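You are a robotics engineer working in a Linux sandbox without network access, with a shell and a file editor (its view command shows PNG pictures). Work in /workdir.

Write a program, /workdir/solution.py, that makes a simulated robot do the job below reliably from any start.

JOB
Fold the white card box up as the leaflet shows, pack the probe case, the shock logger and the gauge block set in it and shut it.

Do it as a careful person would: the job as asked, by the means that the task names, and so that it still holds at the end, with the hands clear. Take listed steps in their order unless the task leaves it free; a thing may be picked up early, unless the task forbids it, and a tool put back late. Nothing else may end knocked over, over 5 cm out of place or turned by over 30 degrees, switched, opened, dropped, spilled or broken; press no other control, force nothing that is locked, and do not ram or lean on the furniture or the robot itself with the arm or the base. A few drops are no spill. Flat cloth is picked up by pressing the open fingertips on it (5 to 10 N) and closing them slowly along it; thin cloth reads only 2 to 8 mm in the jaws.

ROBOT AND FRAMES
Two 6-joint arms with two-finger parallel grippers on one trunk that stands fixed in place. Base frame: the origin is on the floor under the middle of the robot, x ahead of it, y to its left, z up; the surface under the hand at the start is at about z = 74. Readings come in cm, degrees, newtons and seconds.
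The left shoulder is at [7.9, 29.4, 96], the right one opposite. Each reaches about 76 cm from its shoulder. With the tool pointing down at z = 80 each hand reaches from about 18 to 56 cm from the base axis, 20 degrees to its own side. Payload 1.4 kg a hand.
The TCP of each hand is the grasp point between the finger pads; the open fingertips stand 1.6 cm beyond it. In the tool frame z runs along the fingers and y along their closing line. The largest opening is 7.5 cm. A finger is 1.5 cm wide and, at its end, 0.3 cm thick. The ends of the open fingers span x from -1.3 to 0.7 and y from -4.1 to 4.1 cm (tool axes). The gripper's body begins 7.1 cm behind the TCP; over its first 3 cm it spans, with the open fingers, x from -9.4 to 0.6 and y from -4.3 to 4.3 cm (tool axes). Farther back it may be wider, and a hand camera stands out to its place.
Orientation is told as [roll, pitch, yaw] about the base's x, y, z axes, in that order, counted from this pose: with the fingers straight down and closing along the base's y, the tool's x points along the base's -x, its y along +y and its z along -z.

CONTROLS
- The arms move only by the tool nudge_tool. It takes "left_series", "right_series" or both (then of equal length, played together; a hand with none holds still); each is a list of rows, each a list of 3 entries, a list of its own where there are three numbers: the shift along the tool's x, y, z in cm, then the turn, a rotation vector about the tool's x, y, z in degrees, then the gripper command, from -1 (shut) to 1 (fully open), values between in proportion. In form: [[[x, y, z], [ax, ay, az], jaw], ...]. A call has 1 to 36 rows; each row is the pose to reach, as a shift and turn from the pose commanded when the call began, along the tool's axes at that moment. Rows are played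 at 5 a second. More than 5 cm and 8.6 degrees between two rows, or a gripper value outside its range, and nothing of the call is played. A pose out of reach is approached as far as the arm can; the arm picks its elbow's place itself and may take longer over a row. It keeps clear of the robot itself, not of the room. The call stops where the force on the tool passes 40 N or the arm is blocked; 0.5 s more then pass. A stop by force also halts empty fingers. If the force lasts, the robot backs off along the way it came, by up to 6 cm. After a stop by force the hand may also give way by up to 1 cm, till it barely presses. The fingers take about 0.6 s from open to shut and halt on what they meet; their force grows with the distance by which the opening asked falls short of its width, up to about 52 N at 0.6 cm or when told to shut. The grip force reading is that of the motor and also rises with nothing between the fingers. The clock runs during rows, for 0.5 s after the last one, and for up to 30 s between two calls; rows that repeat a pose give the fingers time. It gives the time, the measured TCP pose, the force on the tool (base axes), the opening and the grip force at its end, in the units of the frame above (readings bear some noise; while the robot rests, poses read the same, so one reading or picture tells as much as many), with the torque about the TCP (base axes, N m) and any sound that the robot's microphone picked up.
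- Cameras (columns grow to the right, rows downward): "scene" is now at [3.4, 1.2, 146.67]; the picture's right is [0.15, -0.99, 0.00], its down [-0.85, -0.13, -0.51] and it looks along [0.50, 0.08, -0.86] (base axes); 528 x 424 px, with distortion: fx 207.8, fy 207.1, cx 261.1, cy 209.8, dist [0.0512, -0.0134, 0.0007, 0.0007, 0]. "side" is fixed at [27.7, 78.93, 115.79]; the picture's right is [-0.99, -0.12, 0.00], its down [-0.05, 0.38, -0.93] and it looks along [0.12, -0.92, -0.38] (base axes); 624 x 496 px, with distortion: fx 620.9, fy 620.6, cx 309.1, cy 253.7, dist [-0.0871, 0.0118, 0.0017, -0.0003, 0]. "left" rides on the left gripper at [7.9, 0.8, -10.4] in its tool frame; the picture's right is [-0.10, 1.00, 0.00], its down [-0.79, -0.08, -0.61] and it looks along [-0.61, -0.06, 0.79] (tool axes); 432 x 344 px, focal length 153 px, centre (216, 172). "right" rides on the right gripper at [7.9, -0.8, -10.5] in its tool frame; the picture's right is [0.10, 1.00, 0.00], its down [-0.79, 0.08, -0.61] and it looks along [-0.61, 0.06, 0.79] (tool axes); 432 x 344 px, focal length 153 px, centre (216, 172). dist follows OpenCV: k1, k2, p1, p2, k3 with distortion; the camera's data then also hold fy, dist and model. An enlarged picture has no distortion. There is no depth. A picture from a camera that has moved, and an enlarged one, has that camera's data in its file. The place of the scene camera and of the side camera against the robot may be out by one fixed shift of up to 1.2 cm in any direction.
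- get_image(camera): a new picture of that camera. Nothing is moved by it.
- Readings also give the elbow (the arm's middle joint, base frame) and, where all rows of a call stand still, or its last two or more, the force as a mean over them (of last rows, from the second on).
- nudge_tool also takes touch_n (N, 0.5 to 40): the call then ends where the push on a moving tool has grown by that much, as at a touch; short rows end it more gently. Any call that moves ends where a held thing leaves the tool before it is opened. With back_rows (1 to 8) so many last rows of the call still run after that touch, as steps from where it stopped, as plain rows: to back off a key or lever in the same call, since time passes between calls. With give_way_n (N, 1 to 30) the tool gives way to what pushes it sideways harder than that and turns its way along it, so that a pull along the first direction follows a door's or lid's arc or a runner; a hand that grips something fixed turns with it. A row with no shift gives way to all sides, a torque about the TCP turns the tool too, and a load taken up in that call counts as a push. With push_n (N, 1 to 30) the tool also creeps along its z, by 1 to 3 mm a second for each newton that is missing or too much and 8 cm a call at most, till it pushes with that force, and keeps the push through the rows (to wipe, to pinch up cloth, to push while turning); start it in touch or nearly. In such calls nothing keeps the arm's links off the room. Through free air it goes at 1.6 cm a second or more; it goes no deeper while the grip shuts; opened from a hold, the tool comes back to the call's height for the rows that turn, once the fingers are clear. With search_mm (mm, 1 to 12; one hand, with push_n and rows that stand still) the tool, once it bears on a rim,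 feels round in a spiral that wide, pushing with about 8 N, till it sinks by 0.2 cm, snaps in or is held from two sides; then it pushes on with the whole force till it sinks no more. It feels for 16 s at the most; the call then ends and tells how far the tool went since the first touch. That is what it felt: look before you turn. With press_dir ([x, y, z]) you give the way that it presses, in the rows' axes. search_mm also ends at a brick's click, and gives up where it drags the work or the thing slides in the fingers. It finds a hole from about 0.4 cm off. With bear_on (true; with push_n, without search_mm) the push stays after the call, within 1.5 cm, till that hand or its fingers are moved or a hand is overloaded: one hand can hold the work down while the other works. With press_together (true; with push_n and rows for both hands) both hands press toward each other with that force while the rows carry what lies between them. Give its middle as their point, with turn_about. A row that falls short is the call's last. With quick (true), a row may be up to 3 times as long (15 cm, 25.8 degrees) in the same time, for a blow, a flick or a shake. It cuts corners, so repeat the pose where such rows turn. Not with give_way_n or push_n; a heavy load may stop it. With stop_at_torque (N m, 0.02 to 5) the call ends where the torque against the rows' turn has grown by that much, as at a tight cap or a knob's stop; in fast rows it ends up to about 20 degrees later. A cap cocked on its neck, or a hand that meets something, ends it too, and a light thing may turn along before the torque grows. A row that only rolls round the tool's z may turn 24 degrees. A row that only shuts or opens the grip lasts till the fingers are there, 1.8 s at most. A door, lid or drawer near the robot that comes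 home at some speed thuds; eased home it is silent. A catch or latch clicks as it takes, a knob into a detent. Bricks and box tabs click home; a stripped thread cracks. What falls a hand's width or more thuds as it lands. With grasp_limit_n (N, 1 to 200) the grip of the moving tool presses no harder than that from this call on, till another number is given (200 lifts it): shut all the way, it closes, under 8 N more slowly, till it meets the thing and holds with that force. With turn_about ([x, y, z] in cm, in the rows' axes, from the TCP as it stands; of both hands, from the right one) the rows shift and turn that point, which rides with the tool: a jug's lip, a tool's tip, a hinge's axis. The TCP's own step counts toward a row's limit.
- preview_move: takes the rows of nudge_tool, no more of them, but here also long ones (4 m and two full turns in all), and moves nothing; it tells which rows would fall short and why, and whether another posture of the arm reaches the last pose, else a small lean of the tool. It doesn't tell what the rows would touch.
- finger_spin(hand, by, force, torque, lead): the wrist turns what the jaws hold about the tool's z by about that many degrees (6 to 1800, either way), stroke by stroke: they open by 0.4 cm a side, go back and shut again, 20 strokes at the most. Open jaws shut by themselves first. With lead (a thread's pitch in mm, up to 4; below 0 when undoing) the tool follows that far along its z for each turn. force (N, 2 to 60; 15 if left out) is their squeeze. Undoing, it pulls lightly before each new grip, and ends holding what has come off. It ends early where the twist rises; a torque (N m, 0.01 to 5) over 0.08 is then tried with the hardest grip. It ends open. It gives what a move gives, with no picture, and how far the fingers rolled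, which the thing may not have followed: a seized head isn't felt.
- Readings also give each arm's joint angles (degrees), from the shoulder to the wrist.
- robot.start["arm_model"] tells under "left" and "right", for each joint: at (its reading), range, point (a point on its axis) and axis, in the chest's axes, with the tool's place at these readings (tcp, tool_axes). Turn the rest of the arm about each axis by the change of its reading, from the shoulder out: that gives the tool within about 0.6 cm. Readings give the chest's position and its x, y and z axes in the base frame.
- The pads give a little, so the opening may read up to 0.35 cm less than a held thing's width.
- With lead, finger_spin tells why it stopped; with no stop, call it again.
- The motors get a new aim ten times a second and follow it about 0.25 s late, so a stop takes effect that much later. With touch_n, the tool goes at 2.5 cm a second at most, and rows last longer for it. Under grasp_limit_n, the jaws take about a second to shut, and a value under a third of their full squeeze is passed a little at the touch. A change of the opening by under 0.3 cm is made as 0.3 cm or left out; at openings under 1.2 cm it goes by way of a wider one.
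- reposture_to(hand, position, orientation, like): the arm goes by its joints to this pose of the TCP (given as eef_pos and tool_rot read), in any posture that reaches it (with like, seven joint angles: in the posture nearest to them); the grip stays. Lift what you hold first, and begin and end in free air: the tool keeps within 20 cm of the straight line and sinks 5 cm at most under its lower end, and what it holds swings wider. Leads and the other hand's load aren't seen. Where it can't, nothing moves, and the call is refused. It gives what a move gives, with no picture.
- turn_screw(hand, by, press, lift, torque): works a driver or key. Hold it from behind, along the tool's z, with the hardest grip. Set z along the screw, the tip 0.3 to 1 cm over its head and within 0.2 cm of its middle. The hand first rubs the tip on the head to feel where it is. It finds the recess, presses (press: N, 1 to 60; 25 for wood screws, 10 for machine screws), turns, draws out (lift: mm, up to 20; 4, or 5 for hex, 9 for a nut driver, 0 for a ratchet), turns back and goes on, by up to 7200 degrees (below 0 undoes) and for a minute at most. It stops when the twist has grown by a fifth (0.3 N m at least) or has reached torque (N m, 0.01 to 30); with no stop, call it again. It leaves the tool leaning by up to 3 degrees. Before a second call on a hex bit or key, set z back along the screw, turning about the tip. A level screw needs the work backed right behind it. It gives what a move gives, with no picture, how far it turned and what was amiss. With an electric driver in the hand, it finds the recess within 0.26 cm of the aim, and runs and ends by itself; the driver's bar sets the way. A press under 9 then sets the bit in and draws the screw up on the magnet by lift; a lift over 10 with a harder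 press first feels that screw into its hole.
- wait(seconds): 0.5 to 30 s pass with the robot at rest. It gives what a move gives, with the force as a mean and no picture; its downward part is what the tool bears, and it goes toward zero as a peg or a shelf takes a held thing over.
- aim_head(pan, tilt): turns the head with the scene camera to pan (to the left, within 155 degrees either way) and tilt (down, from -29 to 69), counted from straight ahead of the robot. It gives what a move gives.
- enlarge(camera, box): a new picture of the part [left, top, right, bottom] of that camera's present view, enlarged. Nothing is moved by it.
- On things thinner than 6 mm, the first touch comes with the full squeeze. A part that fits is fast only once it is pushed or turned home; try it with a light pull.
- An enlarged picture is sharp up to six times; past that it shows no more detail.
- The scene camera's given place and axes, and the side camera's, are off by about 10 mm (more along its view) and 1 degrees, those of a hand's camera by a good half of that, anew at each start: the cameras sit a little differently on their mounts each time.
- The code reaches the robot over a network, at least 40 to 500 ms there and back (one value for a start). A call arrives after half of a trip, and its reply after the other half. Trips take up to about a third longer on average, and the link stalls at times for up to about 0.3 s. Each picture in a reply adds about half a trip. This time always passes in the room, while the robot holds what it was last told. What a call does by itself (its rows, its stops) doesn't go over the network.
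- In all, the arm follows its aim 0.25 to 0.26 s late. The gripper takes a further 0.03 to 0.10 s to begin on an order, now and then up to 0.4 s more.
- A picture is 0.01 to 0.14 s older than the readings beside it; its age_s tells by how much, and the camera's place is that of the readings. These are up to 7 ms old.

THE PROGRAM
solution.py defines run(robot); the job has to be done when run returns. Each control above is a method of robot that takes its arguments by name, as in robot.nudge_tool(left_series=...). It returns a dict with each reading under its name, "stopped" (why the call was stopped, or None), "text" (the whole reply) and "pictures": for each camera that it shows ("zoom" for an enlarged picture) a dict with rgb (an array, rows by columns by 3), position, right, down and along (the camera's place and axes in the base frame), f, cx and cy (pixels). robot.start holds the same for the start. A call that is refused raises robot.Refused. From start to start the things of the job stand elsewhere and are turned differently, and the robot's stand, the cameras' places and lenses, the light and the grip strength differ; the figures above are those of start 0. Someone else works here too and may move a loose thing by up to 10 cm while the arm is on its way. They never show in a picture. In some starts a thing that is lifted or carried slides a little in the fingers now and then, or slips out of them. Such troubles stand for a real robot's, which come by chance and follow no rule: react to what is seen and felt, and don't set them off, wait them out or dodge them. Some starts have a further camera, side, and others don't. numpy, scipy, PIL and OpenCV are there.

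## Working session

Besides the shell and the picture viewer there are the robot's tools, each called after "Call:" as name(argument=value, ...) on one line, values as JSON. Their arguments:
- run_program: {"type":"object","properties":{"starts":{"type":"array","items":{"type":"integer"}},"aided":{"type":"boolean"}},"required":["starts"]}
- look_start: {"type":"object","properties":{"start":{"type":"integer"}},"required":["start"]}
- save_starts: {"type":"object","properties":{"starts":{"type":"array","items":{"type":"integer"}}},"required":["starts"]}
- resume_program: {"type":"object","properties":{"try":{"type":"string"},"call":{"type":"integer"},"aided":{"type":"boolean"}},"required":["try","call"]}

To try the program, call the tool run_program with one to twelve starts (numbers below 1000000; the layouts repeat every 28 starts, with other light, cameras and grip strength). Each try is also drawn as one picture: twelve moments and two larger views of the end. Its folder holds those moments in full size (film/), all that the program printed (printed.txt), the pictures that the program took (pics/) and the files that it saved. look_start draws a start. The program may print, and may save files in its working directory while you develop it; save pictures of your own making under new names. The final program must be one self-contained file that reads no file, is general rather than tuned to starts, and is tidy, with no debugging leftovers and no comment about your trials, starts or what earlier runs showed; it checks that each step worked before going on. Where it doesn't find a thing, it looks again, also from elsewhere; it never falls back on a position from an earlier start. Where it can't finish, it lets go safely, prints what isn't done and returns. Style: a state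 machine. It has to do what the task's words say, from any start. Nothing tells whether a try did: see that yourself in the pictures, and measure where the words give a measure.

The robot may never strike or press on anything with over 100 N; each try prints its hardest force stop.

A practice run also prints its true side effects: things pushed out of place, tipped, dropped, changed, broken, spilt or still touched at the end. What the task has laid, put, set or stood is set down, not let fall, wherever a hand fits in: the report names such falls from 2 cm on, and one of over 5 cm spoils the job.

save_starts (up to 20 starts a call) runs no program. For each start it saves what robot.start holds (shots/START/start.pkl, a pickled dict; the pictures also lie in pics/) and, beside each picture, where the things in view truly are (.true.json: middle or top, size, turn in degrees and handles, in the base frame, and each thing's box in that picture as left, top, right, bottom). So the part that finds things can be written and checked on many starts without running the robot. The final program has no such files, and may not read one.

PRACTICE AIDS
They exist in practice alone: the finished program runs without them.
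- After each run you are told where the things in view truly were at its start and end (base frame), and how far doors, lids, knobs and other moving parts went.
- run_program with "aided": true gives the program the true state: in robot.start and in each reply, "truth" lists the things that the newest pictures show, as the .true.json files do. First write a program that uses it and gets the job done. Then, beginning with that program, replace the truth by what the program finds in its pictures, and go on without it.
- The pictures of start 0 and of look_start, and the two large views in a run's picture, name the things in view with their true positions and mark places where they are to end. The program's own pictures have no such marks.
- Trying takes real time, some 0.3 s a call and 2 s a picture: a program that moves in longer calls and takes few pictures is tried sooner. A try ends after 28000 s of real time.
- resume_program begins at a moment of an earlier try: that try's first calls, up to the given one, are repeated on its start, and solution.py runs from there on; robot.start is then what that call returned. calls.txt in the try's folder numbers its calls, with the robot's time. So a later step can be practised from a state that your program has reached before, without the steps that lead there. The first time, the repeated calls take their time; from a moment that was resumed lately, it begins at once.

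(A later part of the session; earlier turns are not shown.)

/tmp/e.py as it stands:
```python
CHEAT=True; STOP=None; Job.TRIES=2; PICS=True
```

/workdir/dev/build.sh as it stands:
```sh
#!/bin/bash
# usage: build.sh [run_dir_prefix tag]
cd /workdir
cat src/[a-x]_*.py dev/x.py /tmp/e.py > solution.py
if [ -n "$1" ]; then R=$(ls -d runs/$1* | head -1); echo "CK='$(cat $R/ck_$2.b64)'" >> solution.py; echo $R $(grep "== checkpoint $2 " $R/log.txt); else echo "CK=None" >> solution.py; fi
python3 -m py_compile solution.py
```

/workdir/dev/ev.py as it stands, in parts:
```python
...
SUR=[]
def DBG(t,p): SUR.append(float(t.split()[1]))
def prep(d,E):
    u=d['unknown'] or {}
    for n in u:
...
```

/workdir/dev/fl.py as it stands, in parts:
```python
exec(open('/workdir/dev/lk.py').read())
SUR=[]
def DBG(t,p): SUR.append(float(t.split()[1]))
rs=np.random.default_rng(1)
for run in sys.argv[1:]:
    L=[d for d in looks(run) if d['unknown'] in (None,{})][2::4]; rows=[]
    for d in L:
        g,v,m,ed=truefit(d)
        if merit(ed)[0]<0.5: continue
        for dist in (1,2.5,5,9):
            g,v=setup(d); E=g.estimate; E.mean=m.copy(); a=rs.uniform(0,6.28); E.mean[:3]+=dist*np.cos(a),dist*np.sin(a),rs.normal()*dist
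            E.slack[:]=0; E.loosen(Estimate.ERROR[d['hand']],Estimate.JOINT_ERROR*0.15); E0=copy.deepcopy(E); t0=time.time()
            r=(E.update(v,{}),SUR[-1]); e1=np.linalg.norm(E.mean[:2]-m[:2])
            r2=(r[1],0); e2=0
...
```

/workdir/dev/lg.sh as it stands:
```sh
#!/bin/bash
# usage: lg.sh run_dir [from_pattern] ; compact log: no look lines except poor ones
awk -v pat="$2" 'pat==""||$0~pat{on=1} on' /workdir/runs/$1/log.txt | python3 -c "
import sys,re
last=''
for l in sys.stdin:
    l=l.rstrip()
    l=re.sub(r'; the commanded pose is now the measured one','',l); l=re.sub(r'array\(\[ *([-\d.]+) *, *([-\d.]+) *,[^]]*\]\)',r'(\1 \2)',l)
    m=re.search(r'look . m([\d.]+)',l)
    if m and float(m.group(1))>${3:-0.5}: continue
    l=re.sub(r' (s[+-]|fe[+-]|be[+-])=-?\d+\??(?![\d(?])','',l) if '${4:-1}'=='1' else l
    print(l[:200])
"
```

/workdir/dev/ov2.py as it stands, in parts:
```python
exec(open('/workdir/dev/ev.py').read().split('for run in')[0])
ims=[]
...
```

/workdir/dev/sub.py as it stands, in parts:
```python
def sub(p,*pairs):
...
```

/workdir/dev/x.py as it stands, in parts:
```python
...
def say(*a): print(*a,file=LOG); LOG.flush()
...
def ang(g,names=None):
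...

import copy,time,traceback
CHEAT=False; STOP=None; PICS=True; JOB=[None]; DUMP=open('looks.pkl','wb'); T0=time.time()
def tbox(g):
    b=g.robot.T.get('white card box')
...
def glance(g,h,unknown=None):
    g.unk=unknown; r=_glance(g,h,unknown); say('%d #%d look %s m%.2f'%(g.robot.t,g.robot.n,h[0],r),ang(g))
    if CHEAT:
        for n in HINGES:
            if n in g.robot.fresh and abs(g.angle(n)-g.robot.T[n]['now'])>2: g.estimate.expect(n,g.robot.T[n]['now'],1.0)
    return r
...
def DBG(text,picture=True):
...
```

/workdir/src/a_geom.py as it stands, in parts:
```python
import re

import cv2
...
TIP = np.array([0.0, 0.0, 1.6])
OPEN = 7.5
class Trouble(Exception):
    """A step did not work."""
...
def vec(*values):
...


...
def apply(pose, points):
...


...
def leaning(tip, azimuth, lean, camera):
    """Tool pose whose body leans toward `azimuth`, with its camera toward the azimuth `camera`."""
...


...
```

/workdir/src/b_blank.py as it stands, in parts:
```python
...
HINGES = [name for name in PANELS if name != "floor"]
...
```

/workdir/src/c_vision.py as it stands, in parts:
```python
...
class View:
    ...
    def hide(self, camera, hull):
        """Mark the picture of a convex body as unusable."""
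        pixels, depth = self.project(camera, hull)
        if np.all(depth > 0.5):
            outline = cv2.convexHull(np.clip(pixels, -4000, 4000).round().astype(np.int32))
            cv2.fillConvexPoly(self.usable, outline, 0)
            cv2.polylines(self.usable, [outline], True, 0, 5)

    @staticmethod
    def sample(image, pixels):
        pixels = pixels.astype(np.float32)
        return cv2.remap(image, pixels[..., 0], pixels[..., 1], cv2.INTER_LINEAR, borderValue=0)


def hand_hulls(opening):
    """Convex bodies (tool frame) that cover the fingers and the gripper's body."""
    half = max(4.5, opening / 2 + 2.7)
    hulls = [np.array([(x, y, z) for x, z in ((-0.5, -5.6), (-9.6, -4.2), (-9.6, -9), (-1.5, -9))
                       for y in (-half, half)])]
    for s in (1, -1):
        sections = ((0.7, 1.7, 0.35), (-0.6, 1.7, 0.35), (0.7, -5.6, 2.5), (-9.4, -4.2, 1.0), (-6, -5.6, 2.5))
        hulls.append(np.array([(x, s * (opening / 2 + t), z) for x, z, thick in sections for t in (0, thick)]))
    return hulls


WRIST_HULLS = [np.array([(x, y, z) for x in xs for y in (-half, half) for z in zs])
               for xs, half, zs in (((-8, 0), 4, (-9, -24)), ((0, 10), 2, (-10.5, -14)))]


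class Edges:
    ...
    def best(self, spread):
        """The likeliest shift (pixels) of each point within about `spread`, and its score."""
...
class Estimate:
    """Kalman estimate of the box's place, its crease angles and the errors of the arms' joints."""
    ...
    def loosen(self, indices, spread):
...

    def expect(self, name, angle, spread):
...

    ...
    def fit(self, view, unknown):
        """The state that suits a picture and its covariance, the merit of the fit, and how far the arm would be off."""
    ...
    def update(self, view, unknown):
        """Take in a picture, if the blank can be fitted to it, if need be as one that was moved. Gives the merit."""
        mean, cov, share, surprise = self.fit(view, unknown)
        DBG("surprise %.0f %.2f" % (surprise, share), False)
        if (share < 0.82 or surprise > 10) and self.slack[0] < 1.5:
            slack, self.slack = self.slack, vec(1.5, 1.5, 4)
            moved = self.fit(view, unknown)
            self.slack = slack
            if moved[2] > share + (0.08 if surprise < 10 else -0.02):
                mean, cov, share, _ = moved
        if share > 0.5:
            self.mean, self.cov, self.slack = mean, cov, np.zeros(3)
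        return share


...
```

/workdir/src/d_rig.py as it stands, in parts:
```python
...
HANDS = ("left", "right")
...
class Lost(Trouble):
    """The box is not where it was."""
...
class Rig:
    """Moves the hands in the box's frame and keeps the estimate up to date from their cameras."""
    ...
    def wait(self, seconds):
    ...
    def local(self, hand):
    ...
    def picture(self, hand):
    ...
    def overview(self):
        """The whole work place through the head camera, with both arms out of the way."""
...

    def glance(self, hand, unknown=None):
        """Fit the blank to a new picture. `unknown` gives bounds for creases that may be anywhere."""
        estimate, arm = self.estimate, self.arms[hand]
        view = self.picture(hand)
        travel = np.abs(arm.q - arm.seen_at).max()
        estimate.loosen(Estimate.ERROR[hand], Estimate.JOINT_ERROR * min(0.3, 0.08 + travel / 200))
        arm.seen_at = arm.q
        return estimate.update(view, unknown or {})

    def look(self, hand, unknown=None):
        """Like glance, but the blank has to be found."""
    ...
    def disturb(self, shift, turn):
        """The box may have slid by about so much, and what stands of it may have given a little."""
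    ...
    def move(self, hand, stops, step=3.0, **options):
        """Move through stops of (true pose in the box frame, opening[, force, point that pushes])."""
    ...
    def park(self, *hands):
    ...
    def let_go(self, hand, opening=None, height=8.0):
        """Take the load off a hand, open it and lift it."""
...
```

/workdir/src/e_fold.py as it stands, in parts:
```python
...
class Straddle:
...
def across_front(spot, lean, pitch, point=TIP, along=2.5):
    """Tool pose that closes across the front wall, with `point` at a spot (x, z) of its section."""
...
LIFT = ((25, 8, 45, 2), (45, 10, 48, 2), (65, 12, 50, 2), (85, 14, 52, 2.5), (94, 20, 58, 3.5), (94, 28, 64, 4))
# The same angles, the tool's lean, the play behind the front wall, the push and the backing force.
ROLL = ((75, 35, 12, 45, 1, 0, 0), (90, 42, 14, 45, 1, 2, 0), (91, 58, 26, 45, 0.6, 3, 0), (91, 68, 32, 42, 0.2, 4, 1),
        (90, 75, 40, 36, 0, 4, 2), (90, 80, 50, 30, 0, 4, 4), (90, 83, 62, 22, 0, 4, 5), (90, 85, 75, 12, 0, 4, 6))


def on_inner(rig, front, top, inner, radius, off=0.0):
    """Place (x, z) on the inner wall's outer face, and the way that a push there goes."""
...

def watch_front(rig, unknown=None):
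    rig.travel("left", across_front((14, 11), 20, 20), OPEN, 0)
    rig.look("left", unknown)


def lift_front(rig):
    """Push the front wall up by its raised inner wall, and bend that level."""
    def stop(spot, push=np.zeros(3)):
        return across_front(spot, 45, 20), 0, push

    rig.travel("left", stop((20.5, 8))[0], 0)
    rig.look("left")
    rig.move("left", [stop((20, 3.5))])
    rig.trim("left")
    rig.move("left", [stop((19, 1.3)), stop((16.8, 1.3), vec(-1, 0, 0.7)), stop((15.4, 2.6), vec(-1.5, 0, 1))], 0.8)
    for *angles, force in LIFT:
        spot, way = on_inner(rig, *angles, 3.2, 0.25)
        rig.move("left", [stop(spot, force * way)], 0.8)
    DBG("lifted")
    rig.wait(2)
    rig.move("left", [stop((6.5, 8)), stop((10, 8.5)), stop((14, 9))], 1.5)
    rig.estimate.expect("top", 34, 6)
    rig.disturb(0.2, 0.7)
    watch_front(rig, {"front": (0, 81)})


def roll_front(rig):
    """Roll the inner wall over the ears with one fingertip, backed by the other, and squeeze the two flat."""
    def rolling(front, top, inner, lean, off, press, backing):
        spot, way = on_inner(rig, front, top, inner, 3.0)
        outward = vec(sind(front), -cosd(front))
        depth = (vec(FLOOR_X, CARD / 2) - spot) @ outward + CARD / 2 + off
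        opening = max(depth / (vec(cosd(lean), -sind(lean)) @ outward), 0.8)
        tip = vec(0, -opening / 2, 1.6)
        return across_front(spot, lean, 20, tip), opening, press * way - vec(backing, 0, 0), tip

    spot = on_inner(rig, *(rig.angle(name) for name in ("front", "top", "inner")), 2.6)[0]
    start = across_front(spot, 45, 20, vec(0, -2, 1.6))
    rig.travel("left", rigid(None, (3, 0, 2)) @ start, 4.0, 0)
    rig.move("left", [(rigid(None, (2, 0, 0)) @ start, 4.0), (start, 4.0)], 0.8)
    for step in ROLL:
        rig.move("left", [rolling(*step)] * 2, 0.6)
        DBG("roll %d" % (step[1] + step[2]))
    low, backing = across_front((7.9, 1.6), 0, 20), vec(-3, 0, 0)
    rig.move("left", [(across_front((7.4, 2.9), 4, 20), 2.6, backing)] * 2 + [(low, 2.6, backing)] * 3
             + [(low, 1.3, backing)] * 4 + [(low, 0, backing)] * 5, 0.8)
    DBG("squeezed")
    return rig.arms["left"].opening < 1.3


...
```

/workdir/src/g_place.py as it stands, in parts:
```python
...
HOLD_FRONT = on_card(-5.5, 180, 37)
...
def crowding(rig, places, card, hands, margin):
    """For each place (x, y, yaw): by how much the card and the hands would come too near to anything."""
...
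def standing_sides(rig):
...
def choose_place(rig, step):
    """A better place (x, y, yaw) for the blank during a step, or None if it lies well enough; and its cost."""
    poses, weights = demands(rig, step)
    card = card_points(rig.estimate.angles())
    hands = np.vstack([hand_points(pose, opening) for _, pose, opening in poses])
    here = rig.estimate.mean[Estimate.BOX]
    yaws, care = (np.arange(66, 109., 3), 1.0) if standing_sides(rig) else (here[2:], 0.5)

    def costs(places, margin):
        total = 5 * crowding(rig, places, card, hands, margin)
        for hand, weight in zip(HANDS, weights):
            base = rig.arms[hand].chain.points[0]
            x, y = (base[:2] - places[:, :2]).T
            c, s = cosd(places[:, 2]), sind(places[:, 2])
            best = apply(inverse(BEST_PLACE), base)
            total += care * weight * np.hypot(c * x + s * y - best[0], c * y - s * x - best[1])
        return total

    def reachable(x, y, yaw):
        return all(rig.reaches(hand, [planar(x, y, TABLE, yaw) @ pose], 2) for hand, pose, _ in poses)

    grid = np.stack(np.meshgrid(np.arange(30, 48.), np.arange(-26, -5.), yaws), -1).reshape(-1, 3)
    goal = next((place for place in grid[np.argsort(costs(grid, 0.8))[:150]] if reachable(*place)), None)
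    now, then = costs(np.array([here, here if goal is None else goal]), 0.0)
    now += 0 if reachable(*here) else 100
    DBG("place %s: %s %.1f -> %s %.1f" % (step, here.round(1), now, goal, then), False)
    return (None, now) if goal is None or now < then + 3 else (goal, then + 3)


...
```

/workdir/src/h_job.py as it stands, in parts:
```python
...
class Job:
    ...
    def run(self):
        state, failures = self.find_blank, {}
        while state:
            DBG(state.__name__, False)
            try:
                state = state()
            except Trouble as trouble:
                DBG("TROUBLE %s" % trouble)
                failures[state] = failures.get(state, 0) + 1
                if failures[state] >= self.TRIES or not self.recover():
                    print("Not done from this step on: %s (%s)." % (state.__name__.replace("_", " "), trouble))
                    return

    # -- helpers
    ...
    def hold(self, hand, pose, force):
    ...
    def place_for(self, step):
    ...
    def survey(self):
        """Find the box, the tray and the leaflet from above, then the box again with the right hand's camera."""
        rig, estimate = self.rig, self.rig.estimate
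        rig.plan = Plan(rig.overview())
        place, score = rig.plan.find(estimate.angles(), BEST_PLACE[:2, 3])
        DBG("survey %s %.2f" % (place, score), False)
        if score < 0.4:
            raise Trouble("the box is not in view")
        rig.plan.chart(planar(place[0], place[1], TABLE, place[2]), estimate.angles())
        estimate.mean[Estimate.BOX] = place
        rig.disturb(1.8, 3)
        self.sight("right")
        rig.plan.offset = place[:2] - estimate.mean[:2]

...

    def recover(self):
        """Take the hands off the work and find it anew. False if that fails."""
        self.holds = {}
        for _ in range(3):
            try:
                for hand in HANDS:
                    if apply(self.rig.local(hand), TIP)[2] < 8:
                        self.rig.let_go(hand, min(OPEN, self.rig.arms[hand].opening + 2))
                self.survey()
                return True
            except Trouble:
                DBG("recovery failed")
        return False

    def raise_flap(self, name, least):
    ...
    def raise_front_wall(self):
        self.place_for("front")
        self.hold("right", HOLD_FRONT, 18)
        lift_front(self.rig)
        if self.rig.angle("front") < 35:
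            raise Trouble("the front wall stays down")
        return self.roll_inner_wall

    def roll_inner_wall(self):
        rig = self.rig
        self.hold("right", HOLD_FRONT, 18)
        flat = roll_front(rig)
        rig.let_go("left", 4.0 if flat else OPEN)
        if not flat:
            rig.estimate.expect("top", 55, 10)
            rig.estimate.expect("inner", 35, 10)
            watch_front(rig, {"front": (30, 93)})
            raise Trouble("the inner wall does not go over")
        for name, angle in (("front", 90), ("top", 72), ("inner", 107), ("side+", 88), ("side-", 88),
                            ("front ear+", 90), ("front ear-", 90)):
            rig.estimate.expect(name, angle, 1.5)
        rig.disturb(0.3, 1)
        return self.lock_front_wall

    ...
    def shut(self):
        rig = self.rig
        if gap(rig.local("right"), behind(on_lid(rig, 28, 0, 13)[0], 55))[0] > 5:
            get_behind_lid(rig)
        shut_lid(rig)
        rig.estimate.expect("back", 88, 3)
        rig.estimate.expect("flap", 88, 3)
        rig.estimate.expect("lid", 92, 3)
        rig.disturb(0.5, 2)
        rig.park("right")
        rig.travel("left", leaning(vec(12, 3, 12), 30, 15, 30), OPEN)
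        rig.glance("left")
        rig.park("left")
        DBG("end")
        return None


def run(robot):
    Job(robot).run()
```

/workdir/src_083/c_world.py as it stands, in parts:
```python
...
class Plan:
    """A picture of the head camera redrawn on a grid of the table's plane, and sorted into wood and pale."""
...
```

```bash
cd /workdir; python3 - <<'E'
exec(open('/workdir/dev/sub.py').read())
sub('src/c_vision.py','''        DBG("surprise %.0f %.2f" % (surprise, share), False)
''','')
sub('dev/ev.py',"SUR=[]\ndef DBG(t,p): SUR.append(float(t.split()[1]))\n","SUR=[0]\n")
sub('dev/fl.py',"SUR=[]\ndef DBG(t,p): SUR.append(float(t.split()[1]))\n","SUR=[0]\n")
sub('src/e_fold.py','''# The same angles, the tool's lean, the play behind the front wall, the push and the backing force.
ROLL = ((75, 35, 12, 45, 1, 0, 0), (90, 42, 14, 45, 1, 2, 0), (91, 58, 26, 45, 0.6, 3, 0), (91, 68, 32, 42, 0.2, 4, 1),
        (90, 75, 40, 36, 0, 4, 2), (90, 80, 50, 30, 0, 4, 4), (90, 83, 62, 22, 0, 4, 5), (90, 85, 75, 12, 0, 4, 6))
''','''# The same angles, the push's lever, the tool's lean, the play behind the front wall, the push and the backing force.
ROLL = ((75, 35, 12, 3.0, 45, 1, 0, 0), (90, 42, 14, 3.0, 45, 1, 2, 0), (91, 58, 26, 3.2, 43, 0.6, 3, 0),
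        (91, 68, 32, 3.5, 39, 0.2, 4, 1), (90, 75, 40, 3.7, 33, 0, 4, 2), (90, 80, 50, 3.7, 27, 0, 4, 4),
        (90, 83, 62, 3.7, 20, 0, 4, 5), (90, 85, 75, 3.7, 11, 0, 4, 6))
''','''    def rolling(front, top, inner, lean, off, press, backing):
        spot, way = on_inner(rig, front, top, inner, 3.0)''','''    def rolling(front, top, inner, lever, lean, off, press, backing):
        spot, way = on_inner(rig, front, top, inner, lever)''',
'''    low, backing = across_front((7.9, 1.6), 0, 20), vec(-3, 0, 0)
    rig.move("left", [(across_front((7.4, 2.9), 4, 20), 2.6, backing)] * 2 + [(low, 2.6, backing)] * 3
             + [(low, 1.3, backing)] * 4 + [(low, 0, backing)] * 5, 0.8)
    DBG("squeezed")
    return rig.arms["left"].opening < 1.3
''','''    for down in (2, 7, 7):
        rig.move("left", [low(3, 2.7, down)] * 4 + [low(0, 1.3, 0)] * 4 + [low(0, 0, 0)] * 5, 0.8)
        DBG("squeezed")
        if rig.arms["left"].opening > 1.25:
            rig.move("left", [low(lean, 0, 0) for lean in (-5, 10, -5, 10, 0) for _ in range(3)], 0.8)
            DBG("rocked hard")
        if rig.arms["left"].opening < 1.25:
            return True
    return False
''','''    spot = on_inner(rig, *(rig.angle(name) for name in ("front", "top", "inner")), 2.6)[0]
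''','''    def low(lean, opening, down):
        return across_front((7.8 - 0.15 * opening, 1.6), lean, 20), opening, vec(-3, 0, -down)

    spot = on_inner(rig, *(rig.angle(name) for name in ("front", "top", "inner")), 2.6)[0]
''','''    rig.estimate.expect("top", 34, 6)
    rig.disturb(0.2, 0.7)
    watch_front(rig, {"front": (0, 81)})''','''    rig.disturb(0.2, 0.7)
    watch_front(rig, ((48, 40, 4), (20, 26, 3), (2, 24, 3)))''',
'''def watch_front(rig, unknown=None):
    rig.travel("left", across_front((14, 11), 20, 20), OPEN, 0)
    rig.look("left", unknown)
''','''def watch_front(rig, shapes):
    """Find out in which of these shapes (angles of front wall, top and inner wall) the front has come to rest."""
    rig.travel("left", across_front((14, 11), 20, 20), OPEN, 0)
    rig.tell("left", [dict(zip(("front", "top", "inner"), shape)) for shape in shapes])
''')
sub('src/d_rig.py','''    def glance(self, hand, unknown=None):
        """Fit the blank to a new picture. `unknown` gives bounds for creases that may be anywhere."""
        estimate, arm = self.estimate, self.arms[hand]
        view = self.picture(hand)
        travel = np.abs(arm.q - arm.seen_at).max()
        estimate.loosen(Estimate.ERROR[hand], Estimate.JOINT_ERROR * min(0.3, 0.08 + travel / 200))
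        arm.seen_at = arm.q
        return estimate.update(view, unknown or {})
''','''    def fresh_view(self, hand):
        """A new picture; the errors of the joints may have changed with the way that they went since the last."""
        arm, view = self.arms[hand], self.picture(hand)
        travel = np.abs(arm.q - arm.seen_at).max()
        self.estimate.loosen(Estimate.ERROR[hand], Estimate.JOINT_ERROR * min(0.3, 0.08 + travel / 200))
        arm.seen_at = arm.q
        return view

    def glance(self, hand, unknown=None):
        """Fit the blank to a new picture. `unknown` gives bounds for creases that may be anywhere."""
        return self.estimate.update(self.fresh_view(hand), unknown or {})

    def tell(self, hand, shapes):
        """Take up that one of several rough sets of crease angles which a new picture bears out best."""
        view, fits = self.fresh_view(hand), []
        for shape in shapes:
            estimate = copy.deepcopy(self.estimate)
            for name, angle in shape.items():
                estimate.expect(name, angle, 7)
            fits.append((estimate.update(view, {}), estimate))
        share, self.estimate = max(fits, key=lambda fit: fit[0])
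        DBG("tell %s" % [round(fit[0], 2) for fit in fits])
        if share < 0.42:
            raise Lost("the box is not where it was")
''')
sub('src/a_geom.py','import re\n','import copy\nimport re\n')
sub('src/g_place.py','''        total = 5 * crowding(rig, places, card, hands, margin)
''','''        total = 5 * crowding(rig, places, card, hands, margin) + toll * np.linalg.norm(places[:, :2] - here[:2], axis=1)
''','yaws, care = (np.arange(66, 109., 3), 1.0) if standing_sides(rig) else (here[2:], 0.5)','yaws, care, toll = (np.arange(66, 109., 3), 1.0, 0.0) if standing_sides(rig) else (here[2:], 0.5, 0.3)')
sub('src/h_job.py','''                if failures[state] >= self.TRIES or not self.recover():
                    print("Not done from this step on: %s (%s)." % (state.__name__.replace("_", " "), trouble))
                    return
''','''                if failures[state] >= self.TRIES or not any(self.attempt(self.recover) for _ in range(3)):
                    print("Not done from this step on: %s (%s)." % (state.__name__.replace("_", " "), trouble))
                    break
        self.attempt(self.withdraw)
''','''    def recover(self):
        """Take the hands off the work and find it anew. False if that fails."""
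        self.holds = {}
        for _ in range(3):
            try:
                for hand in HANDS:
                    if apply(self.rig.local(hand), TIP)[2] < 8:
                        self.rig.let_go(hand, min(OPEN, self.rig.arms[hand].opening + 2))
                self.survey()
                return True
            except Trouble:
                DBG("recovery failed")
        return False
''','''    @staticmethod
    def attempt(action):
        try:
            action()
        except Trouble as trouble:
            print("Could not %s: %s." % (action.__name__, trouble))
            return False
        return True

    def withdraw(self):
        """Take both hands off the work and out of the way."""
        self.holds = {}
        for hand in HANDS:
            if apply(self.rig.local(hand), TIP)[2] < 8:
                self.rig.let_go(hand, min(OPEN, self.rig.arms[hand].opening + 2))
        self.rig.park(*HANDS)

    def recover(self):
        self.withdraw()
        self.survey()
''','''        self.place_for("front")
        self.hold("right", HOLD_FRONT, 18)
        lift_front(self.rig)
''','''        self.place_for("front")
        if self.rig.angle("front") < 35:
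            self.hold("right", HOLD_FRONT, 18)
            lift_front(self.rig)
''','''            rig.estimate.expect("top", 55, 10)
            rig.estimate.expect("inner", 35, 10)
            watch_front(rig, {"front": (30, 93)})
''','''            watch_front(rig, ((50, 57, 34), (55, 50, 15), (88, 80, 80), (70, 60, 60)))
''','''        rig.estimate.expect("back", 88, 3)
        rig.estimate.expect("flap", 88, 3)
        rig.estimate.expect("lid", 92, 3)
        rig.disturb(0.5, 2)
        rig.park("right")
        rig.travel("left", leaning(vec(12, 3, 12), 30, 15, 30), OPEN)
        rig.glance("left")
        rig.park("left")
        DBG("end")
        return None
''','''        rig.disturb(0.5, 2)
        rig.park("right")
        rig.wait(5)
        rig.travel("left", leaning(vec(14, 3, 14), 30, 25, 30), OPEN)
        rig.tell("left", [dict(zip(("back", "lid", "flap"), shape)) for shape in ((88, 93, 88), (88, 72, 70), (52, 52, 70))])
        DBG("end")
        if rig.angle("back") + rig.angle("lid") < 175:
            raise Trouble("the lid stands open")
        return None
''','''        rig, estimate = self.rig, self.rig.estimate
        rig.plan = Plan(rig.overview())''','''        rig, estimate = self.rig, self.rig.estimate
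        rig.plan = Plan(rig.overview())''')
sub('dev/x.py','''    if CHEAT:
        for n in HINGES:''','''    return cheat(g,r)
_tell=Rig.tell
def tell(g,h,shapes):
    g.unk=None; _tell(g,h,shapes); say('   told',ang(g)); cheat(g,0)
Rig.tell=tell
def cheat(g,r):
    if CHEAT:
        for n in HINGES:''')
E
export OMP_NUM_THREADS=1 OPENBLAS_NUM_THREADS=1; (python3 dev/plan.py 0 2 4 6 8 12 16 18 19 > /tmp/p1.txt 2>&1 & python3 dev/plan.py 21 22 23 24 25 26 27 11 > /tmp/p2.txt 2>&1; wait); cat /tmp/p1.txt /tmp/p2.txt
```

```text
0 si+ si- fr+!0.2 fr- top frt ba+(41 -15 87) ba- wi+ wi- flp lid(40 -11 90) 3s
2 si+ si-(40 -19 81) fr+ fr-(34 -19 81) top frt(38 -20 84) ba+(42 -20 78) ba-(38 -13 87) wi+ wi-!0.2 flp lid(40 -11 90) 3s
4 si-!0.2 si+(39 -15 84) fr+ fr- top frt(38 -13 87) ba+(41 -18 81) ba-(36 -15 84) wi+(38 -13 87) wi-!0.2 flp lid(40 -11 90) 3s
6 si- si+(41 -16 84) fr+ fr-(36 -16 84) top frt(38 -18 84) ba+(41 -11 90) ba- wi+ wi- flp lid 4s
8 si+(46 -21 79) si- fr+(40 -21 87) fr-(40 -21 90) top frt(39 -17 90) ba+(41 -11 90) ba- wi+ wi- flp lid 4s
12 si+ si-(38 -9 93) fr+(40 -11 90) fr- top frt ba+ ba- wi+ wi- flp lid 4s
16 si- si+(39 -17 81) fr+ fr-(36 -16 84) top frt(38 -18 84) ba+(41 -11 81) ba-(38 -13 87) wi+ wi- flp lid(40 -11 90) 4s
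18 si+ si-(40 -11 90) fr+ fr- top frt ba+ ba- wi+ wi- flp lid 3s
19 si-(36 -25 108)!0.2 si+(42 -17 81) fr+ fr-(36 -18 84) top frt(38 -19 84) ba+(41 -11 90) ba-!0.2 wi+ wi- flp lid 3s
21 si- si+(41 -16 84) fr+ fr-(36 -16 84) top frt(38 -17 84) ba+(41 -15 84) ba- wi+ wi- flp lid(40 -11 90) 3s
22 si+ si-(42 -16 84) fr+ fr-(36 -17 84) top frt!0.7 ba+(41 -11 90) ba- wi+ wi- flp lid 3s
23 si+(44 -16 60) si-(40 -16 84) fr+ fr-(36 -16 84) top frt!0.7 ba+(41 -11 90) ba- wi+ wi- flp lid 4s
24 si- si+(39 -13 75) fr+(38 -15 78) fr-(36 -15 84) top frt!0.7 ba+(39 -12 81)!1.0 ba-(36 -21 78) wi+(37 -13 87)!0.7 wi-(36 -16 84) flp!0.3 lid(38 -12 93)!1.9 way1.9 4s
25 si+ si-(40 -11 90) fr+ fr- top frt ba+ ba- wi+ wi- flp lid 3s
26 si+(44 -11 103) si-(40 -11 90) fr+ fr- top frt ba+ ba- wi+ wi- flp lid 4s
27 si-!0.0 si+(40 -15 87) fr+ fr- top frt(40 -12 90) ba+ ba- wi+ wi- flp lid 3s
11 si- si+(41 -19 81) fr+ fr-(31 -18 78) top(43 -19 78) frt(38 -20 81) ba+(41 -13 87) ba- wi+ wi- flp lid(40 -11 90) 3s
```

```bash
cd /workdir; echo "CHEAT=False; STOP=None; Job.TRIES=2; PICS=True" > /tmp/e.py; dev/build.sh
```

```text
(no output)
```

Call:
run_program(starts=[0,16,18,9], aided=true)

```text
start 0: the program ran to its end; ended at 653 s after 262 calls; force stops 0; side effects: none; picture: runs/084_start0/film.png
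truly, at the start (base frame, cm): white card box middle [39.1, -13.5, 74.1], turned 180.0 degrees; probe case middle [40.9, 23.1, 75.4], turned -91.0 degrees; white card box inside top [39.1, -13.7, 74.3], turned 180.0 degrees; shock logger middle [33.2, 22.9, 75.4], turned -84.0 degrees; gauge block set middle [48.6, 23.4, 75.3], turned -86.0 degrees; white card box right front ear middle [27.6, -2.6, 74.1], turned to -0.0 degrees (shut 90.0, open 0.0); white card box right side middle [27.5, -13.4, 74.1], turned to 0.0 degrees (shut 90.0, open 0.0); white card box front wall middle [39.2, -2.9, 74.1], turned to -0.0 degrees (shut 90.0, open 0.0); white card box wall top middle [39.2, -0.1, 74.1], turned to -0.0 degrees (shut 90.0, open 0.0); goods tray middle [40.9, 23.1, 74.5], turned -88.0 degrees; white card box inner wall middle [39.2, 2.7, 74.1], turned to 0.0 degrees (shut 90.0, open 0.0); white card box right back ear middle [27.4, -24.0, 74.1], turned to 0.0 degrees (shut 90.0, open 0.0); white card box back wall middle [39.0, -24.1, 74.1], turned to -0.0 degrees (shut 90.0, open 0.0); white card box left front ear middle [50.8, -2.8, 74.1], turned to -0.0 degrees (shut 90.0, open 0.0); white card box left side middle [50.7, -13.6, 74.1], turned to 0.0 degrees (shut 90.0, open 0.0); white card box right lid wing middle [28.3, -34.4, 74.1], turned to 0.0 degrees (shut 90.0, open 0.0)
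truly, at the end (base frame, cm): white card box middle [39.7, -12.2, 74.2], turned 179.0 degrees; probe case middle [40.9, 23.1, 75.4], turned -91.0 degrees; white card box inside top [39.7, -12.3, 74.3], turned 179.0 degrees; shock logger middle [33.2, 22.9, 75.4], turned -84.0 degrees; gauge block set middle [48.6, 23.4, 75.3], turned -86.0 degrees; white card box wall top middle [39.9, -4.3, 79.1], turned to 85.0 degrees (shut 90.0, open 0.0); white card box inner wall middle [39.9, -4.7, 76.7], turned to 94.1 degrees (shut 90.0, open 0.0); white card box front wall middle [39.9, -4.0, 76.6], turned to 89.4 degrees (shut 90.0, open 0.0); white card box right front ear middle [33.6, -4.2, 76.7], turned to 89.6 degrees (shut 90.0, open 0.0); white card box right side middle [30.5, -12.0, 76.6], turned to 89.0 degrees (shut 90.0, open 0.0); white card box left front ear middle [46.1, -4.4, 76.6], turned to 89.6 degrees (shut 90.0, open 0.0); white card box left side middle [48.9, -12.3, 76.6], turned to 89.8 degrees (shut 90.0, open 0.0); white card box right back ear middle [33.2, -19.8, 76.6], turned to 92.4 degrees (shut 90.0, open 0.0); white card box back wall middle [39.6, -22.8, 74.2], turned to -0.0 degrees (shut 90.0, open 0.0); white card box left back ear middle [49.8, -22.7, 76.6], turned to -22.9 degrees (shut 90.0, open 0.0); goods tray middle [40.9, 23.1, 74.5], turned -88.0 degrees
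truly, parts that move: white card box right front ear turns from 90 (shut) to 0 (open) degrees: -0 at the start, -30.2 to 153 on the way, 89.6 at the end; white card box right side turns from 90 (shut) to 0 (open) degrees: 0 at the start, 0 to 148.9 on the way, 89 at the end; white card box front wall turns from 90 (shut) to 0 (open) degrees: -0 at the start, -0.1 to 90.5 on the way, 89.4 at the end; white card box wall top turns from 90 (shut) to 0 (open) degrees: -0 at the start, -0.3 to 97.8 on the way, 85 at the end; white card box inner wall turns from 90 (shut) to 0 (open) degrees: 0 at the start, -1.3 to 110.2 on the way, 94.1 at the end; white card box right back ear turns from 90 (shut) to 0 (open) degrees: 0 at the start, -30.8 to 154.6 on the way, 92.4 at the end; white card box back wall turns from 90 (shut) to 0 (open) degrees: -0 at the start, -0.8 to 0.2 on the way, -0 at the end; white card box left front ear turns from 90 (shut) to 0 (open) degrees: -0 at the start, -45.6 to 152.6 on the way, 89.6 at the end
Not done from this step on: fold back ears (the left hand was held up on its way).
Could not withdraw: a hand was held up on its way back.

start 16: the program ran to its end; ended at 660 s after 281 calls; force stops 0; side effects: none; picture: runs/084_start16/film.png
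truly, at the start (base frame, cm): white card box middle [32.5, -22.8, 74.1], turned -174.0 degrees; probe case middle [31.3, 12.7, 75.4], turned -97.0 degrees; white card box inside top [32.6, -23.0, 74.3], turned -174.0 degrees; shock logger middle [23.6, 13.2, 75.4], turned -90.0 degrees; gauge block set middle [39.0, 12.2, 75.3], turned -92.0 degrees; white card box front wall middle [31.5, -12.2, 74.1], turned to -0.0 degrees (shut 90.0, open 0.0); white card box wall top middle [31.2, -9.4, 74.1], turned to -0.0 degrees (shut 90.0, open 0.0); white card box left side middle [44.1, -21.7, 74.1], turned to 0.0 degrees (shut 90.0, open 0.0); goods tray middle [31.3, 12.7, 74.5], turned -94.0 degrees; white card box left front ear middle [43.0, -11.0, 74.1], turned to -0.0 degrees (shut 90.0, open 0.0); white card box inner wall middle [31.0, -6.7, 74.1], turned to 0.0 degrees (shut 90.0, open 0.0); white card box right side middle [21.0, -23.9, 74.1], turned to 0.0 degrees (shut 90.0, open 0.0); white card box back wall middle [33.6, -33.4, 74.1], turned to -0.0 degrees (shut 90.0, open 0.0); white card box right front ear middle [19.9, -13.2, 74.1], turned to -0.0 degrees (shut 90.0, open 0.0); white card box left back ear middle [45.1, -32.2, 74.1], turned to 0.0 degrees (shut 90.0, open 0.0); white card box right back ear middle [22.0, -34.4, 74.1], turned to 0.0 degrees (shut 90.0, open 0.0)
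truly, at the end (base frame, cm): white card box middle [36.6, -12.1, 74.1], turned 177.0 degrees; probe case middle [31.3, 12.7, 75.4], turned -97.0 degrees; white card box inside top [36.6, -12.3, 74.3], turned 177.0 degrees; shock logger middle [23.6, 13.2, 75.4], turned -90.0 degrees; gauge block set middle [39.0, 12.2, 75.3], turned -92.0 degrees; white card box lid flap middle [34.8, -42.4, 74.2], turned to 1.4 degrees (shut 90.0, open 0.0); white card box right lid wing middle [24.8, -32.4, 74.2], turned to 0.1 degrees (shut 90.0, open 0.0); white card box lid middle [35.4, -32.8, 74.2], turned to -0.1 degrees (shut 90.0, open 0.0); white card box right back ear middle [26.1, -22.0, 76.6], turned to -13.1 degrees (shut 90.0, open 0.0); white card box left lid wing middle [45.9, -33.7, 74.2], turned to 0.2 degrees (shut 90.0, open 0.0); goods tray middle [31.3, 12.7, 74.5], turned -94.0 degrees
truly, parts that move: white card box front wall turns from 90 (shut) to 0 (open) degrees: -0 at the start, -7.9 to 90.1 on the way, 50.4 at the end; white card box wall top turns from 90 (shut) to 0 (open) degrees: -0 at the start, -0.3 to 97.5 on the way, 53.1 at the end; white card box left side turns from 90 (shut) to 0 (open) degrees: 0 at the start, 0 to 151.8 on the way, 89.8 at the end; white card box left front ear turns from 90 (shut) to 0 (open) degrees: -0 at the start, -41 to 150.1 on the way, 89 at the end; white card box inner wall turns from 90 (shut) to 0 (open) degrees: 0 at the start, 0 to 111.6 on the way, 64.8 at the end; white card box right side turns from 90 (shut) to 0 (open) degrees: 0 at the start, 0 to 148.6 on the way, 88.4 at the end; white card box back wall turns from 90 (shut) to 0 (open) degrees: -0 at the start, -1.4 to 2 on the way, 0.1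 at the end; white card box right front ear turns from 90 (shut) to 0 (open) degrees: -0 at the start, -28.8 to 155.1 on the way, 87.8 at the end
Could not recover: the box is not where it was.
Could not recover: the box is not where it was.
Could not recover: the box is not where it was.
Not done from this step on: lock front wall (the left hand cannot reach [ 39. -11.  83.]).

start 18: the program ran to its end; ended at 622 s after 260 calls; force stops 0; side effects: none; picture: runs/084_start18/film.png
truly, at the start (base frame, cm): white card box middle [41.5, -14.2, 74.1], turned -150.0 degrees; probe case middle [47.4, 23.0, 75.4], turned -100.0 degrees; white card box inside top [41.5, -14.3, 74.3], turned -150.0 degrees; shock logger middle [39.8, 23.9, 75.4], turned -93.0 degrees; gauge block set middle [55.1, 22.0, 75.3], turned -95.0 degrees; white card box right front ear middle [26.1, -10.6, 74.1], turned to -0.0 degrees (shut 90.0, open 0.0); white card box right side middle [31.4, -19.9, 74.1], turned to 0.0 degrees (shut 90.0, open 0.0); white card box front wall middle [36.2, -4.9, 74.1], turned to -0.0 degrees (shut 90.0, open 0.0); white card box wall top middle [34.8, -2.5, 74.1], turned to -0.0 degrees (shut 90.0, open 0.0); white card box inner wall middle [33.4, -0.1, 74.1], turned to 0.0 degrees (shut 90.0, open 0.0); white card box right back ear middle [36.7, -29.1, 74.1], turned to 0.0 degrees (shut 90.0, open 0.0); white card box back wall middle [46.7, -23.4, 74.1], turned to -0.0 degrees (shut 90.0, open 0.0); white card box left front ear middle [46.2, 0.9, 74.1], turned to -0.0 degrees (shut 90.0, open 0.0); white card box left side middle [51.5, -8.4, 74.1], turned to 0.0 degrees (shut 90.0, open 0.0); white card box left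 back ear middle [56.8, -17.6, 74.1], turned to 0.0 degrees (shut 90.0, open 0.0); white card box right lid wing middle [42.7, -37.7, 74.1], turned to 0.0 degrees (shut 90.0, open 0.0)
truly, at the end (base frame, cm): white card box middle [39.6, -13.4, 74.1], turned -180.0 degrees; probe case middle [47.4, 23.0, 75.4], turned -100.0 degrees; white card box inside top [39.6, -13.5, 74.3], turned -180.0 degrees; shock logger middle [39.8, 23.9, 75.4], turned -93.0 degrees; gauge block set middle [55.1, 22.0, 75.3], turned -95.0 degrees; white card box wall top middle [39.6, -5.5, 79.1], turned to 85.1 degrees (shut 90.0, open 0.0); white card box inner wall middle [39.6, -5.9, 76.7], turned to 94.0 degrees (shut 90.0, open 0.0); white card box front wall middle [39.6, -5.2, 76.6], turned to 89.4 degrees (shut 90.0, open 0.0); white card box left front ear middle [45.8, -5.5, 76.6], turned to 89.6 degrees (shut 90.0, open 0.0); white card box right front ear middle [33.4, -5.5, 76.6], turned to 89.6 degrees (shut 90.0, open 0.0); white card box left side middle [48.7, -13.3, 76.6], turned to 90.0 degrees (shut 90.0, open 0.0); white card box right side middle [30.4, -13.4, 76.6], turned to 89.6 degrees (shut 90.0, open 0.0); white card box right back ear middle [33.2, -21.1, 76.6], turned to 92.3 degrees (shut 90.0, open 0.0); white card box back wall middle [39.6, -24.0, 74.1], turned to -0.0 degrees (shut 90.0, open 0.0); white card box left back ear middle [50.1, -23.6, 76.6], turned to -29.4 degrees (shut 90.0, open 0.0); goods tray middle [47.4, 23.0, 74.5], turned -97.0 degrees
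truly, parts that move: white card box right front ear turns from 90 (shut) to 0 (open) degrees: -0 at the start, -31.6 to 148.8 on the way, 89.6 at the end; white card box right side turns from 90 (shut) to 0 (open) degrees: 0 at the start, 0 to 149.3 on the way, 89.6 at the end; white card box front wall turns from 90 (shut) to 0 (open) degrees: -0 at the start, -0.2 to 90.5 on the way, 89.4 at the end; white card box wall top turns from 90 (shut) to 0 (open) degrees: -0 at the start, -0.4 to 98.2 on the way, 85.1 at the end; white card box inner wall turns from 90 (shut) to 0 (open) degrees: 0 at the start, -0.8 to 110.5 on the way, 94 at the end; white card box right back ear turns from 90 (shut) to 0 (open) degrees: 0 at the start, -32.1 to 154.3 on the way, 92.3 at the end; white card box back wall turns from 90 (shut) to 0 (open) degrees: -0 at the start, -0.5 to 0.2 on the way, -0 at the end; white card box left front ear turns from 90 (shut) to 0 (open) degrees: -0 at the start, -54.3 to 152.2 on the way, 89.6 at the end
Could not recover: a hand was held up on its way back.
Could not recover: a hand was held up on its way back.
Not done from this step on: fold back ears (the left hand was held up on its way).
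Could not withdraw: a hand was held up on its way back.

start 9: the program ran to its end; ended at 157 s after 82 calls; force stops 0; side effects: none; picture: runs/084_start9/film.png
truly, at the start (base frame, cm): white card box middle [41.5, -11.7, 74.1], turned 163.0 degrees; probe case middle [36.8, 23.8, 75.4], turned -79.0 degrees; white card box inside top [41.5, -11.8, 74.3], turned 163.0 degrees; shock logger middle [29.3, 21.9, 75.4], turned -72.0 degrees; gauge block set middle [44.2, 25.7, 75.3], turned -74.0 degrees; white card box right side middle [30.4, -8.3, 74.1], turned to 0.0 degrees (shut 90.0, open 0.0); white card box right front ear middle [33.6, 2.0, 74.1], turned to -0.0 degrees (shut 90.0, open 0.0); white card box right back ear middle [27.3, -18.4, 74.1], turned to 0.0 degrees (shut 90.0, open 0.0); goods tray middle [36.8, 23.8, 74.5], turned -76.0 degrees; white card box front wall middle [44.6, -1.5, 74.1], turned to -0.0 degrees (shut 90.0, open 0.0); white card box wall top middle [45.4, 1.1, 74.1], turned to -0.0 degrees (shut 90.0, open 0.0); white card box back wall middle [38.4, -21.8, 74.1], turned to -0.0 degrees (shut 90.0, open 0.0); white card box inner wall middle [46.3, 3.8, 74.1], turned to -0.0 degrees (shut 90.0, open 0.0); white card box right lid wing middle [25.2, -28.7, 74.1], turned to 0.0 degrees (shut 90.0, open 0.0); white card box left side middle [52.6, -15.1, 74.1], turned to 0.0 degrees (shut 90.0, open 0.0); white card box lid middle [35.4, -31.5, 74.1], turned to 0.0 degrees (shut 90.0, open 0.0)
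truly, at the end (base frame, cm): white card box middle [40.3, -11.5, 74.2], turned 178.0 degrees; probe case middle [36.8, 23.8, 75.4], turned -79.0 degrees; white card box inside top [40.3, -11.7, 74.3], turned 178.0 degrees; shock logger middle [29.3, 21.9, 75.4], turned -72.0 degrees; gauge block set middle [44.2, 25.7, 75.3], turned -74.0 degrees; white card box lid flap middle [39.2, -41.9, 74.2], turned to 0.0 degrees (shut 90.0, open 0.0); white card box right lid wing middle [29.0, -32.2, 74.2], turned to 0.0 degrees (shut 90.0, open 0.0); goods tray middle [36.8, 23.8, 74.5], turned -76.0 degrees; white card box lid middle [39.5, -32.2, 74.1], turned to 0.2 degrees (shut 90.0, open 0.0); white card box right back ear middle [30.0, -21.6, 76.6], turned to -15.6 degrees (shut 90.0, open 0.0)
truly, parts that move: white card box right side turns from 90 (shut) to 0 (open) degrees: 0 at the start, 0 to 149.9 on the way, 88.8 at the end; white card box right front ear turns from 90 (shut) to 0 (open) degrees: -0 at the start, -33.7 to -0 on the way, -15.2 at the end; white card box right back ear turns from 90 (shut) to 0 (open) degrees: 0 at the start, -34.2 to 0 on the way, -15.6 at the end; white card box front wall turns from 90 (shut) to 0 (open) degrees: -0 at the start, -0 to 0.3 on the way, 0.3 at the end; white card box wall top turns from 90 (shut) to 0 (open) degrees: -0 at the start, -0.3 to -0 on the way, -0.2 at the end; white card box back wall turns from 90 (shut) to 0 (open) degrees: -0 at the start, -0.6 to 0.2 on the way, -0.2 at the end; white card box inner wall turns from 90 (shut) to 0 (open) degrees: -0 at the start, -0 to 0.3 on the way, 0.2 at the end; white card box right lid wing turns from 90 (shut) to 0 (open) degrees: 0 at the start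, 0 to 0 on the way, 0 at the end
Not done from this step on: fold sides (the left hand was held up on its way).
```

```bash
cd /workdir; dev/lg.sh 084_start9 "crushed" 0.6 | tail -20; echo; dev/lg.sh 084_start0 "checkpoint roll_inner" 0.6 | cut -c1-190
```

```text
106 #57 crushed: l [17.2 -1.7  0.2] [15.   3.9  0.2] w6.0 g0 F[ 1  2 15] r [-2.3  5.9  2.3] [-2.2 -1.6  1.6] w7.5 g2 F[ 1  7 15]  s+=145(64) fe+=-18(0) be+=-18(0)
118 #61 place side-: [ 41.2 -11.2  73.7] 10.4 -> [ 40. -11.  90.] 0.4
   >> #63 left hand out of reach, approached as far as the arm can: row 1 (row 1: the arm would meet the other arm; short by 2.2 cm and 0.0 degrees)
123 #64 TROUBLE a hand was held up on its way back: l [17.1 -1.7  9.4] [14.9  3.9  9.5] w6.0 g0 F[0 0 0] r [-2.3 11.7  7.4] [-2.1  4.2  7.3] w7.5 g0 F[1 0 0] 
130 #69 survey [ 41.6 -14.   71. ] 0.80
== again fold_sides
135 #72 place side+: [ 41.2 -11.4  73.4] 10.4 -> [ 40. -11.  90.] 0.4
135 #72 place side-: [ 41.2 -11.4  73.4] 10.4 -> [ 40. -11.  90.] 0.4
135 #72 place side-: [ 41.2 -11.4  73.4] 10.4 -> [ 40. -11.  90.] 0.4
147 #78 place side-: [ 39.8 -11.1  88.8] 1.0 -> [ 40. -11.  90.] 0.4
   >> #79 left hand out of reach, approached as far as the arm can: row 14 (row 14: the arm would meet the other arm; short by 0.8 cm and 1.0 degrees)
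151 #80 TROUBLE the left hand was held up on its way: l [24.3  1.1 13.3] [21.1  6.1 13.2] w6.0 g0 F[1 2 0] r [ 0.1 11.9  7.9] [0.2 7.4 7.9] w4.5 g0 F[ 0 -1  0] 
real 198 t 157

== checkpoint roll_inner_wall call 192 t 473 real 714
486 #196 roll 47: l [10.9  2.2  4.8] [7.8 2.1 7.8] w4.3 g0 F[2 0 0] r [-5.3  2.7  0.5] [-5.2 -3.4  0.5] w6.0 g0 F[-2  2 21]  F=74(51) T=46(42) I=4 fe-=90(98)
488 #198 roll 56: l [9.2 2.3 3.2] [5.2 2.2 7.2] w5.7 g0 F[2 0 1] r [-5.3  2.7  0.5] [-5.2 -3.4  0.5] w6.0 g0 F[-1  1 20]  F=87(51) T=58(42) I=6 fe-=90(98)
491 #200 roll 84: l [8.9 2.3 1.4] [4.2 2.2 5.7] w6.3 g1 F[1 0 2] r [-5.3  2.7  0.5] [-5.2 -3.4  0.5] w6.0 g0 F[-2  1 20]  F=90(51) T=77(42) I=10 fe-=90(98)
494 #202 roll 100: l [8.3 2.3 0.9] [3.9 2.2 4.5] w5.8 g2 F[2 0 3] r [-5.3  2.7  0.5] [-5.2 -3.4  0.5] w6.0 g0 F[-2  2 21]  F=90(51) T=92(42) I=13(7) fe-=90(98)
496 #204 roll 115: l [8.1 2.3 0.9] [3.9 2.2 3.8] w5.1 g1 F[2 0 4] r [-5.3  2.6  0.5] [-5.2 -3.4  0.5] w6.0 g0 F[-2  1 21]  F=90(51) T=98(42) I=17(7) fe-=90(98)
498 #206 roll 130: l [8.  2.3 1. ] [4.3 2.2 2.9] w4.1 g3 F[4 2 5] r [-5.3  2.6  0.5] [-5.2 -3.4  0.5] w6.0 g0 F[-2  1 21]  F=90(51) T=98(42) I=33(7) fe-=90(98)
   >> #207 stopped in row 4 (left hand): the held thing left the tool
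502 #209 roll 145: l [7.9 2.3 1.1] [4.9 2.2 2.2] w3.2 g4 F[2 0 3] r [-5.4  2.4  0.5] [-5.3 -3.6  0.5] w6.0 g0 F[-1 -1 20]  F=90(51) T=98(42) I=48(7) fe-=90(98)
504 #211 roll 160: l [7.8 2.2 1.4] [5.5 2.2 1.8] w2.4 g10 F[4 1 2] r [-5.4  2.5  0.5] [-5.3 -3.5  0.5] w6.0 g0 F[-1 -1 21]  F=90(51) T=98(42) I=59(7) fe-=90(98)
509 #213 squeezed: l [7.7 2.2 1.8] [6.9 2.2 1.8] w0.8 g52 F[3 0 0] r [-5.4  2.5  0.5] [-5.3 -3.5  0.5] w6.0 g0 F[-1 -1 21]  F=90(51) T=70(42) I=110(7) fe-=90(98)
== checkpoint lock_front_wall call 214 t 512 real 761
533 #222 rocked: l [8.2 2.1 0.9] [7.3 2.1 0.9] w0.9 g25 F[-2 -1  0]  F=90 T=73 I=107
548 #227 pressed: l [ 7.5 -1.7  5.2] [7.5 1.3 5.2] w3.0 g0 F[-1 -1 21]  F=90 T=70 I=108
570 #234 rocked: l [8.2 2.1 1.1] [7.3 2.1 1.2] w0.9 g18 F[-2 -1  0]  F=90 T=74 I=106
   >> #238 heard: click, click
584 #239 pressed: l [ 7.5 -1.6  5.1] [7.5 1.4 5.1] w3.0 g0 F[ 0  1 20]  F=89 T=85(72) I=94(107)
== checkpoint fold_back_ears call 240 t 587 real 841
587 #240 place back ear+: [ 40.1 -12.2  89.4] 0.4 -> [ 41. -11.  90.] 1.0
611 #247 back ear+: l [ 8.2 -0.4  2.1] [ 7.3 -0.4  2.1] w0.9 g52 F[0 0 7] r [-3.6  6.3  1.1] [-3.6  6.3  1.1] w0.0 g38 F[-1 -4  0]  F=90 T=86 I=95 be+=154(-14)
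628 #250 place back ear-: [ 40.2 -12.4  89.1] 0.5 -> [ 40. -11.  90.] 0.4
628 #251 TROUBLE the right hand cannot reach [ 53. -24.  83.]: l [ 8.2 -0.4  2. ] [ 7.3 -0.4  2. ] w0.9 g52 F[ 0 -1  7] r [-9.1  4.7  8.2] [-9.1  4.7  8.2] w0.0 g38 F[0 0 0]  F=90 T=86 I=95
638 #256 survey [ 39.2 -10.4  89. ] 0.88
== again fold_back_ears
644 #259 place back ear-: [ 40.5 -11.9  89. ] 0.6 -> [ 40. -11.  90.] 0.4
   >> #260 left hand out of reach, approached as far as the arm can: row 14 (row 14: the arm would meet the other arm; short by 0.6 cm and 0.0 degrees)
651 #261 TROUBLE the left hand was held up on its way: l [20.4  3.2 14. ] [15.9  3.2 13.6] w4.5 g0 F[-2 -4  0] r [ 5.2  2.3 12. ] [-1.2 -1.6 12. ] w7.5 g0 F[-1  0  0]  F=89 T=85 I=94
   >> #262 left hand out of reach, approached as far as the arm can: row 2 (row 2: the arm would meet the other arm; short by 2.2 cm and 0.0 degrees)
real 927 t 653
```

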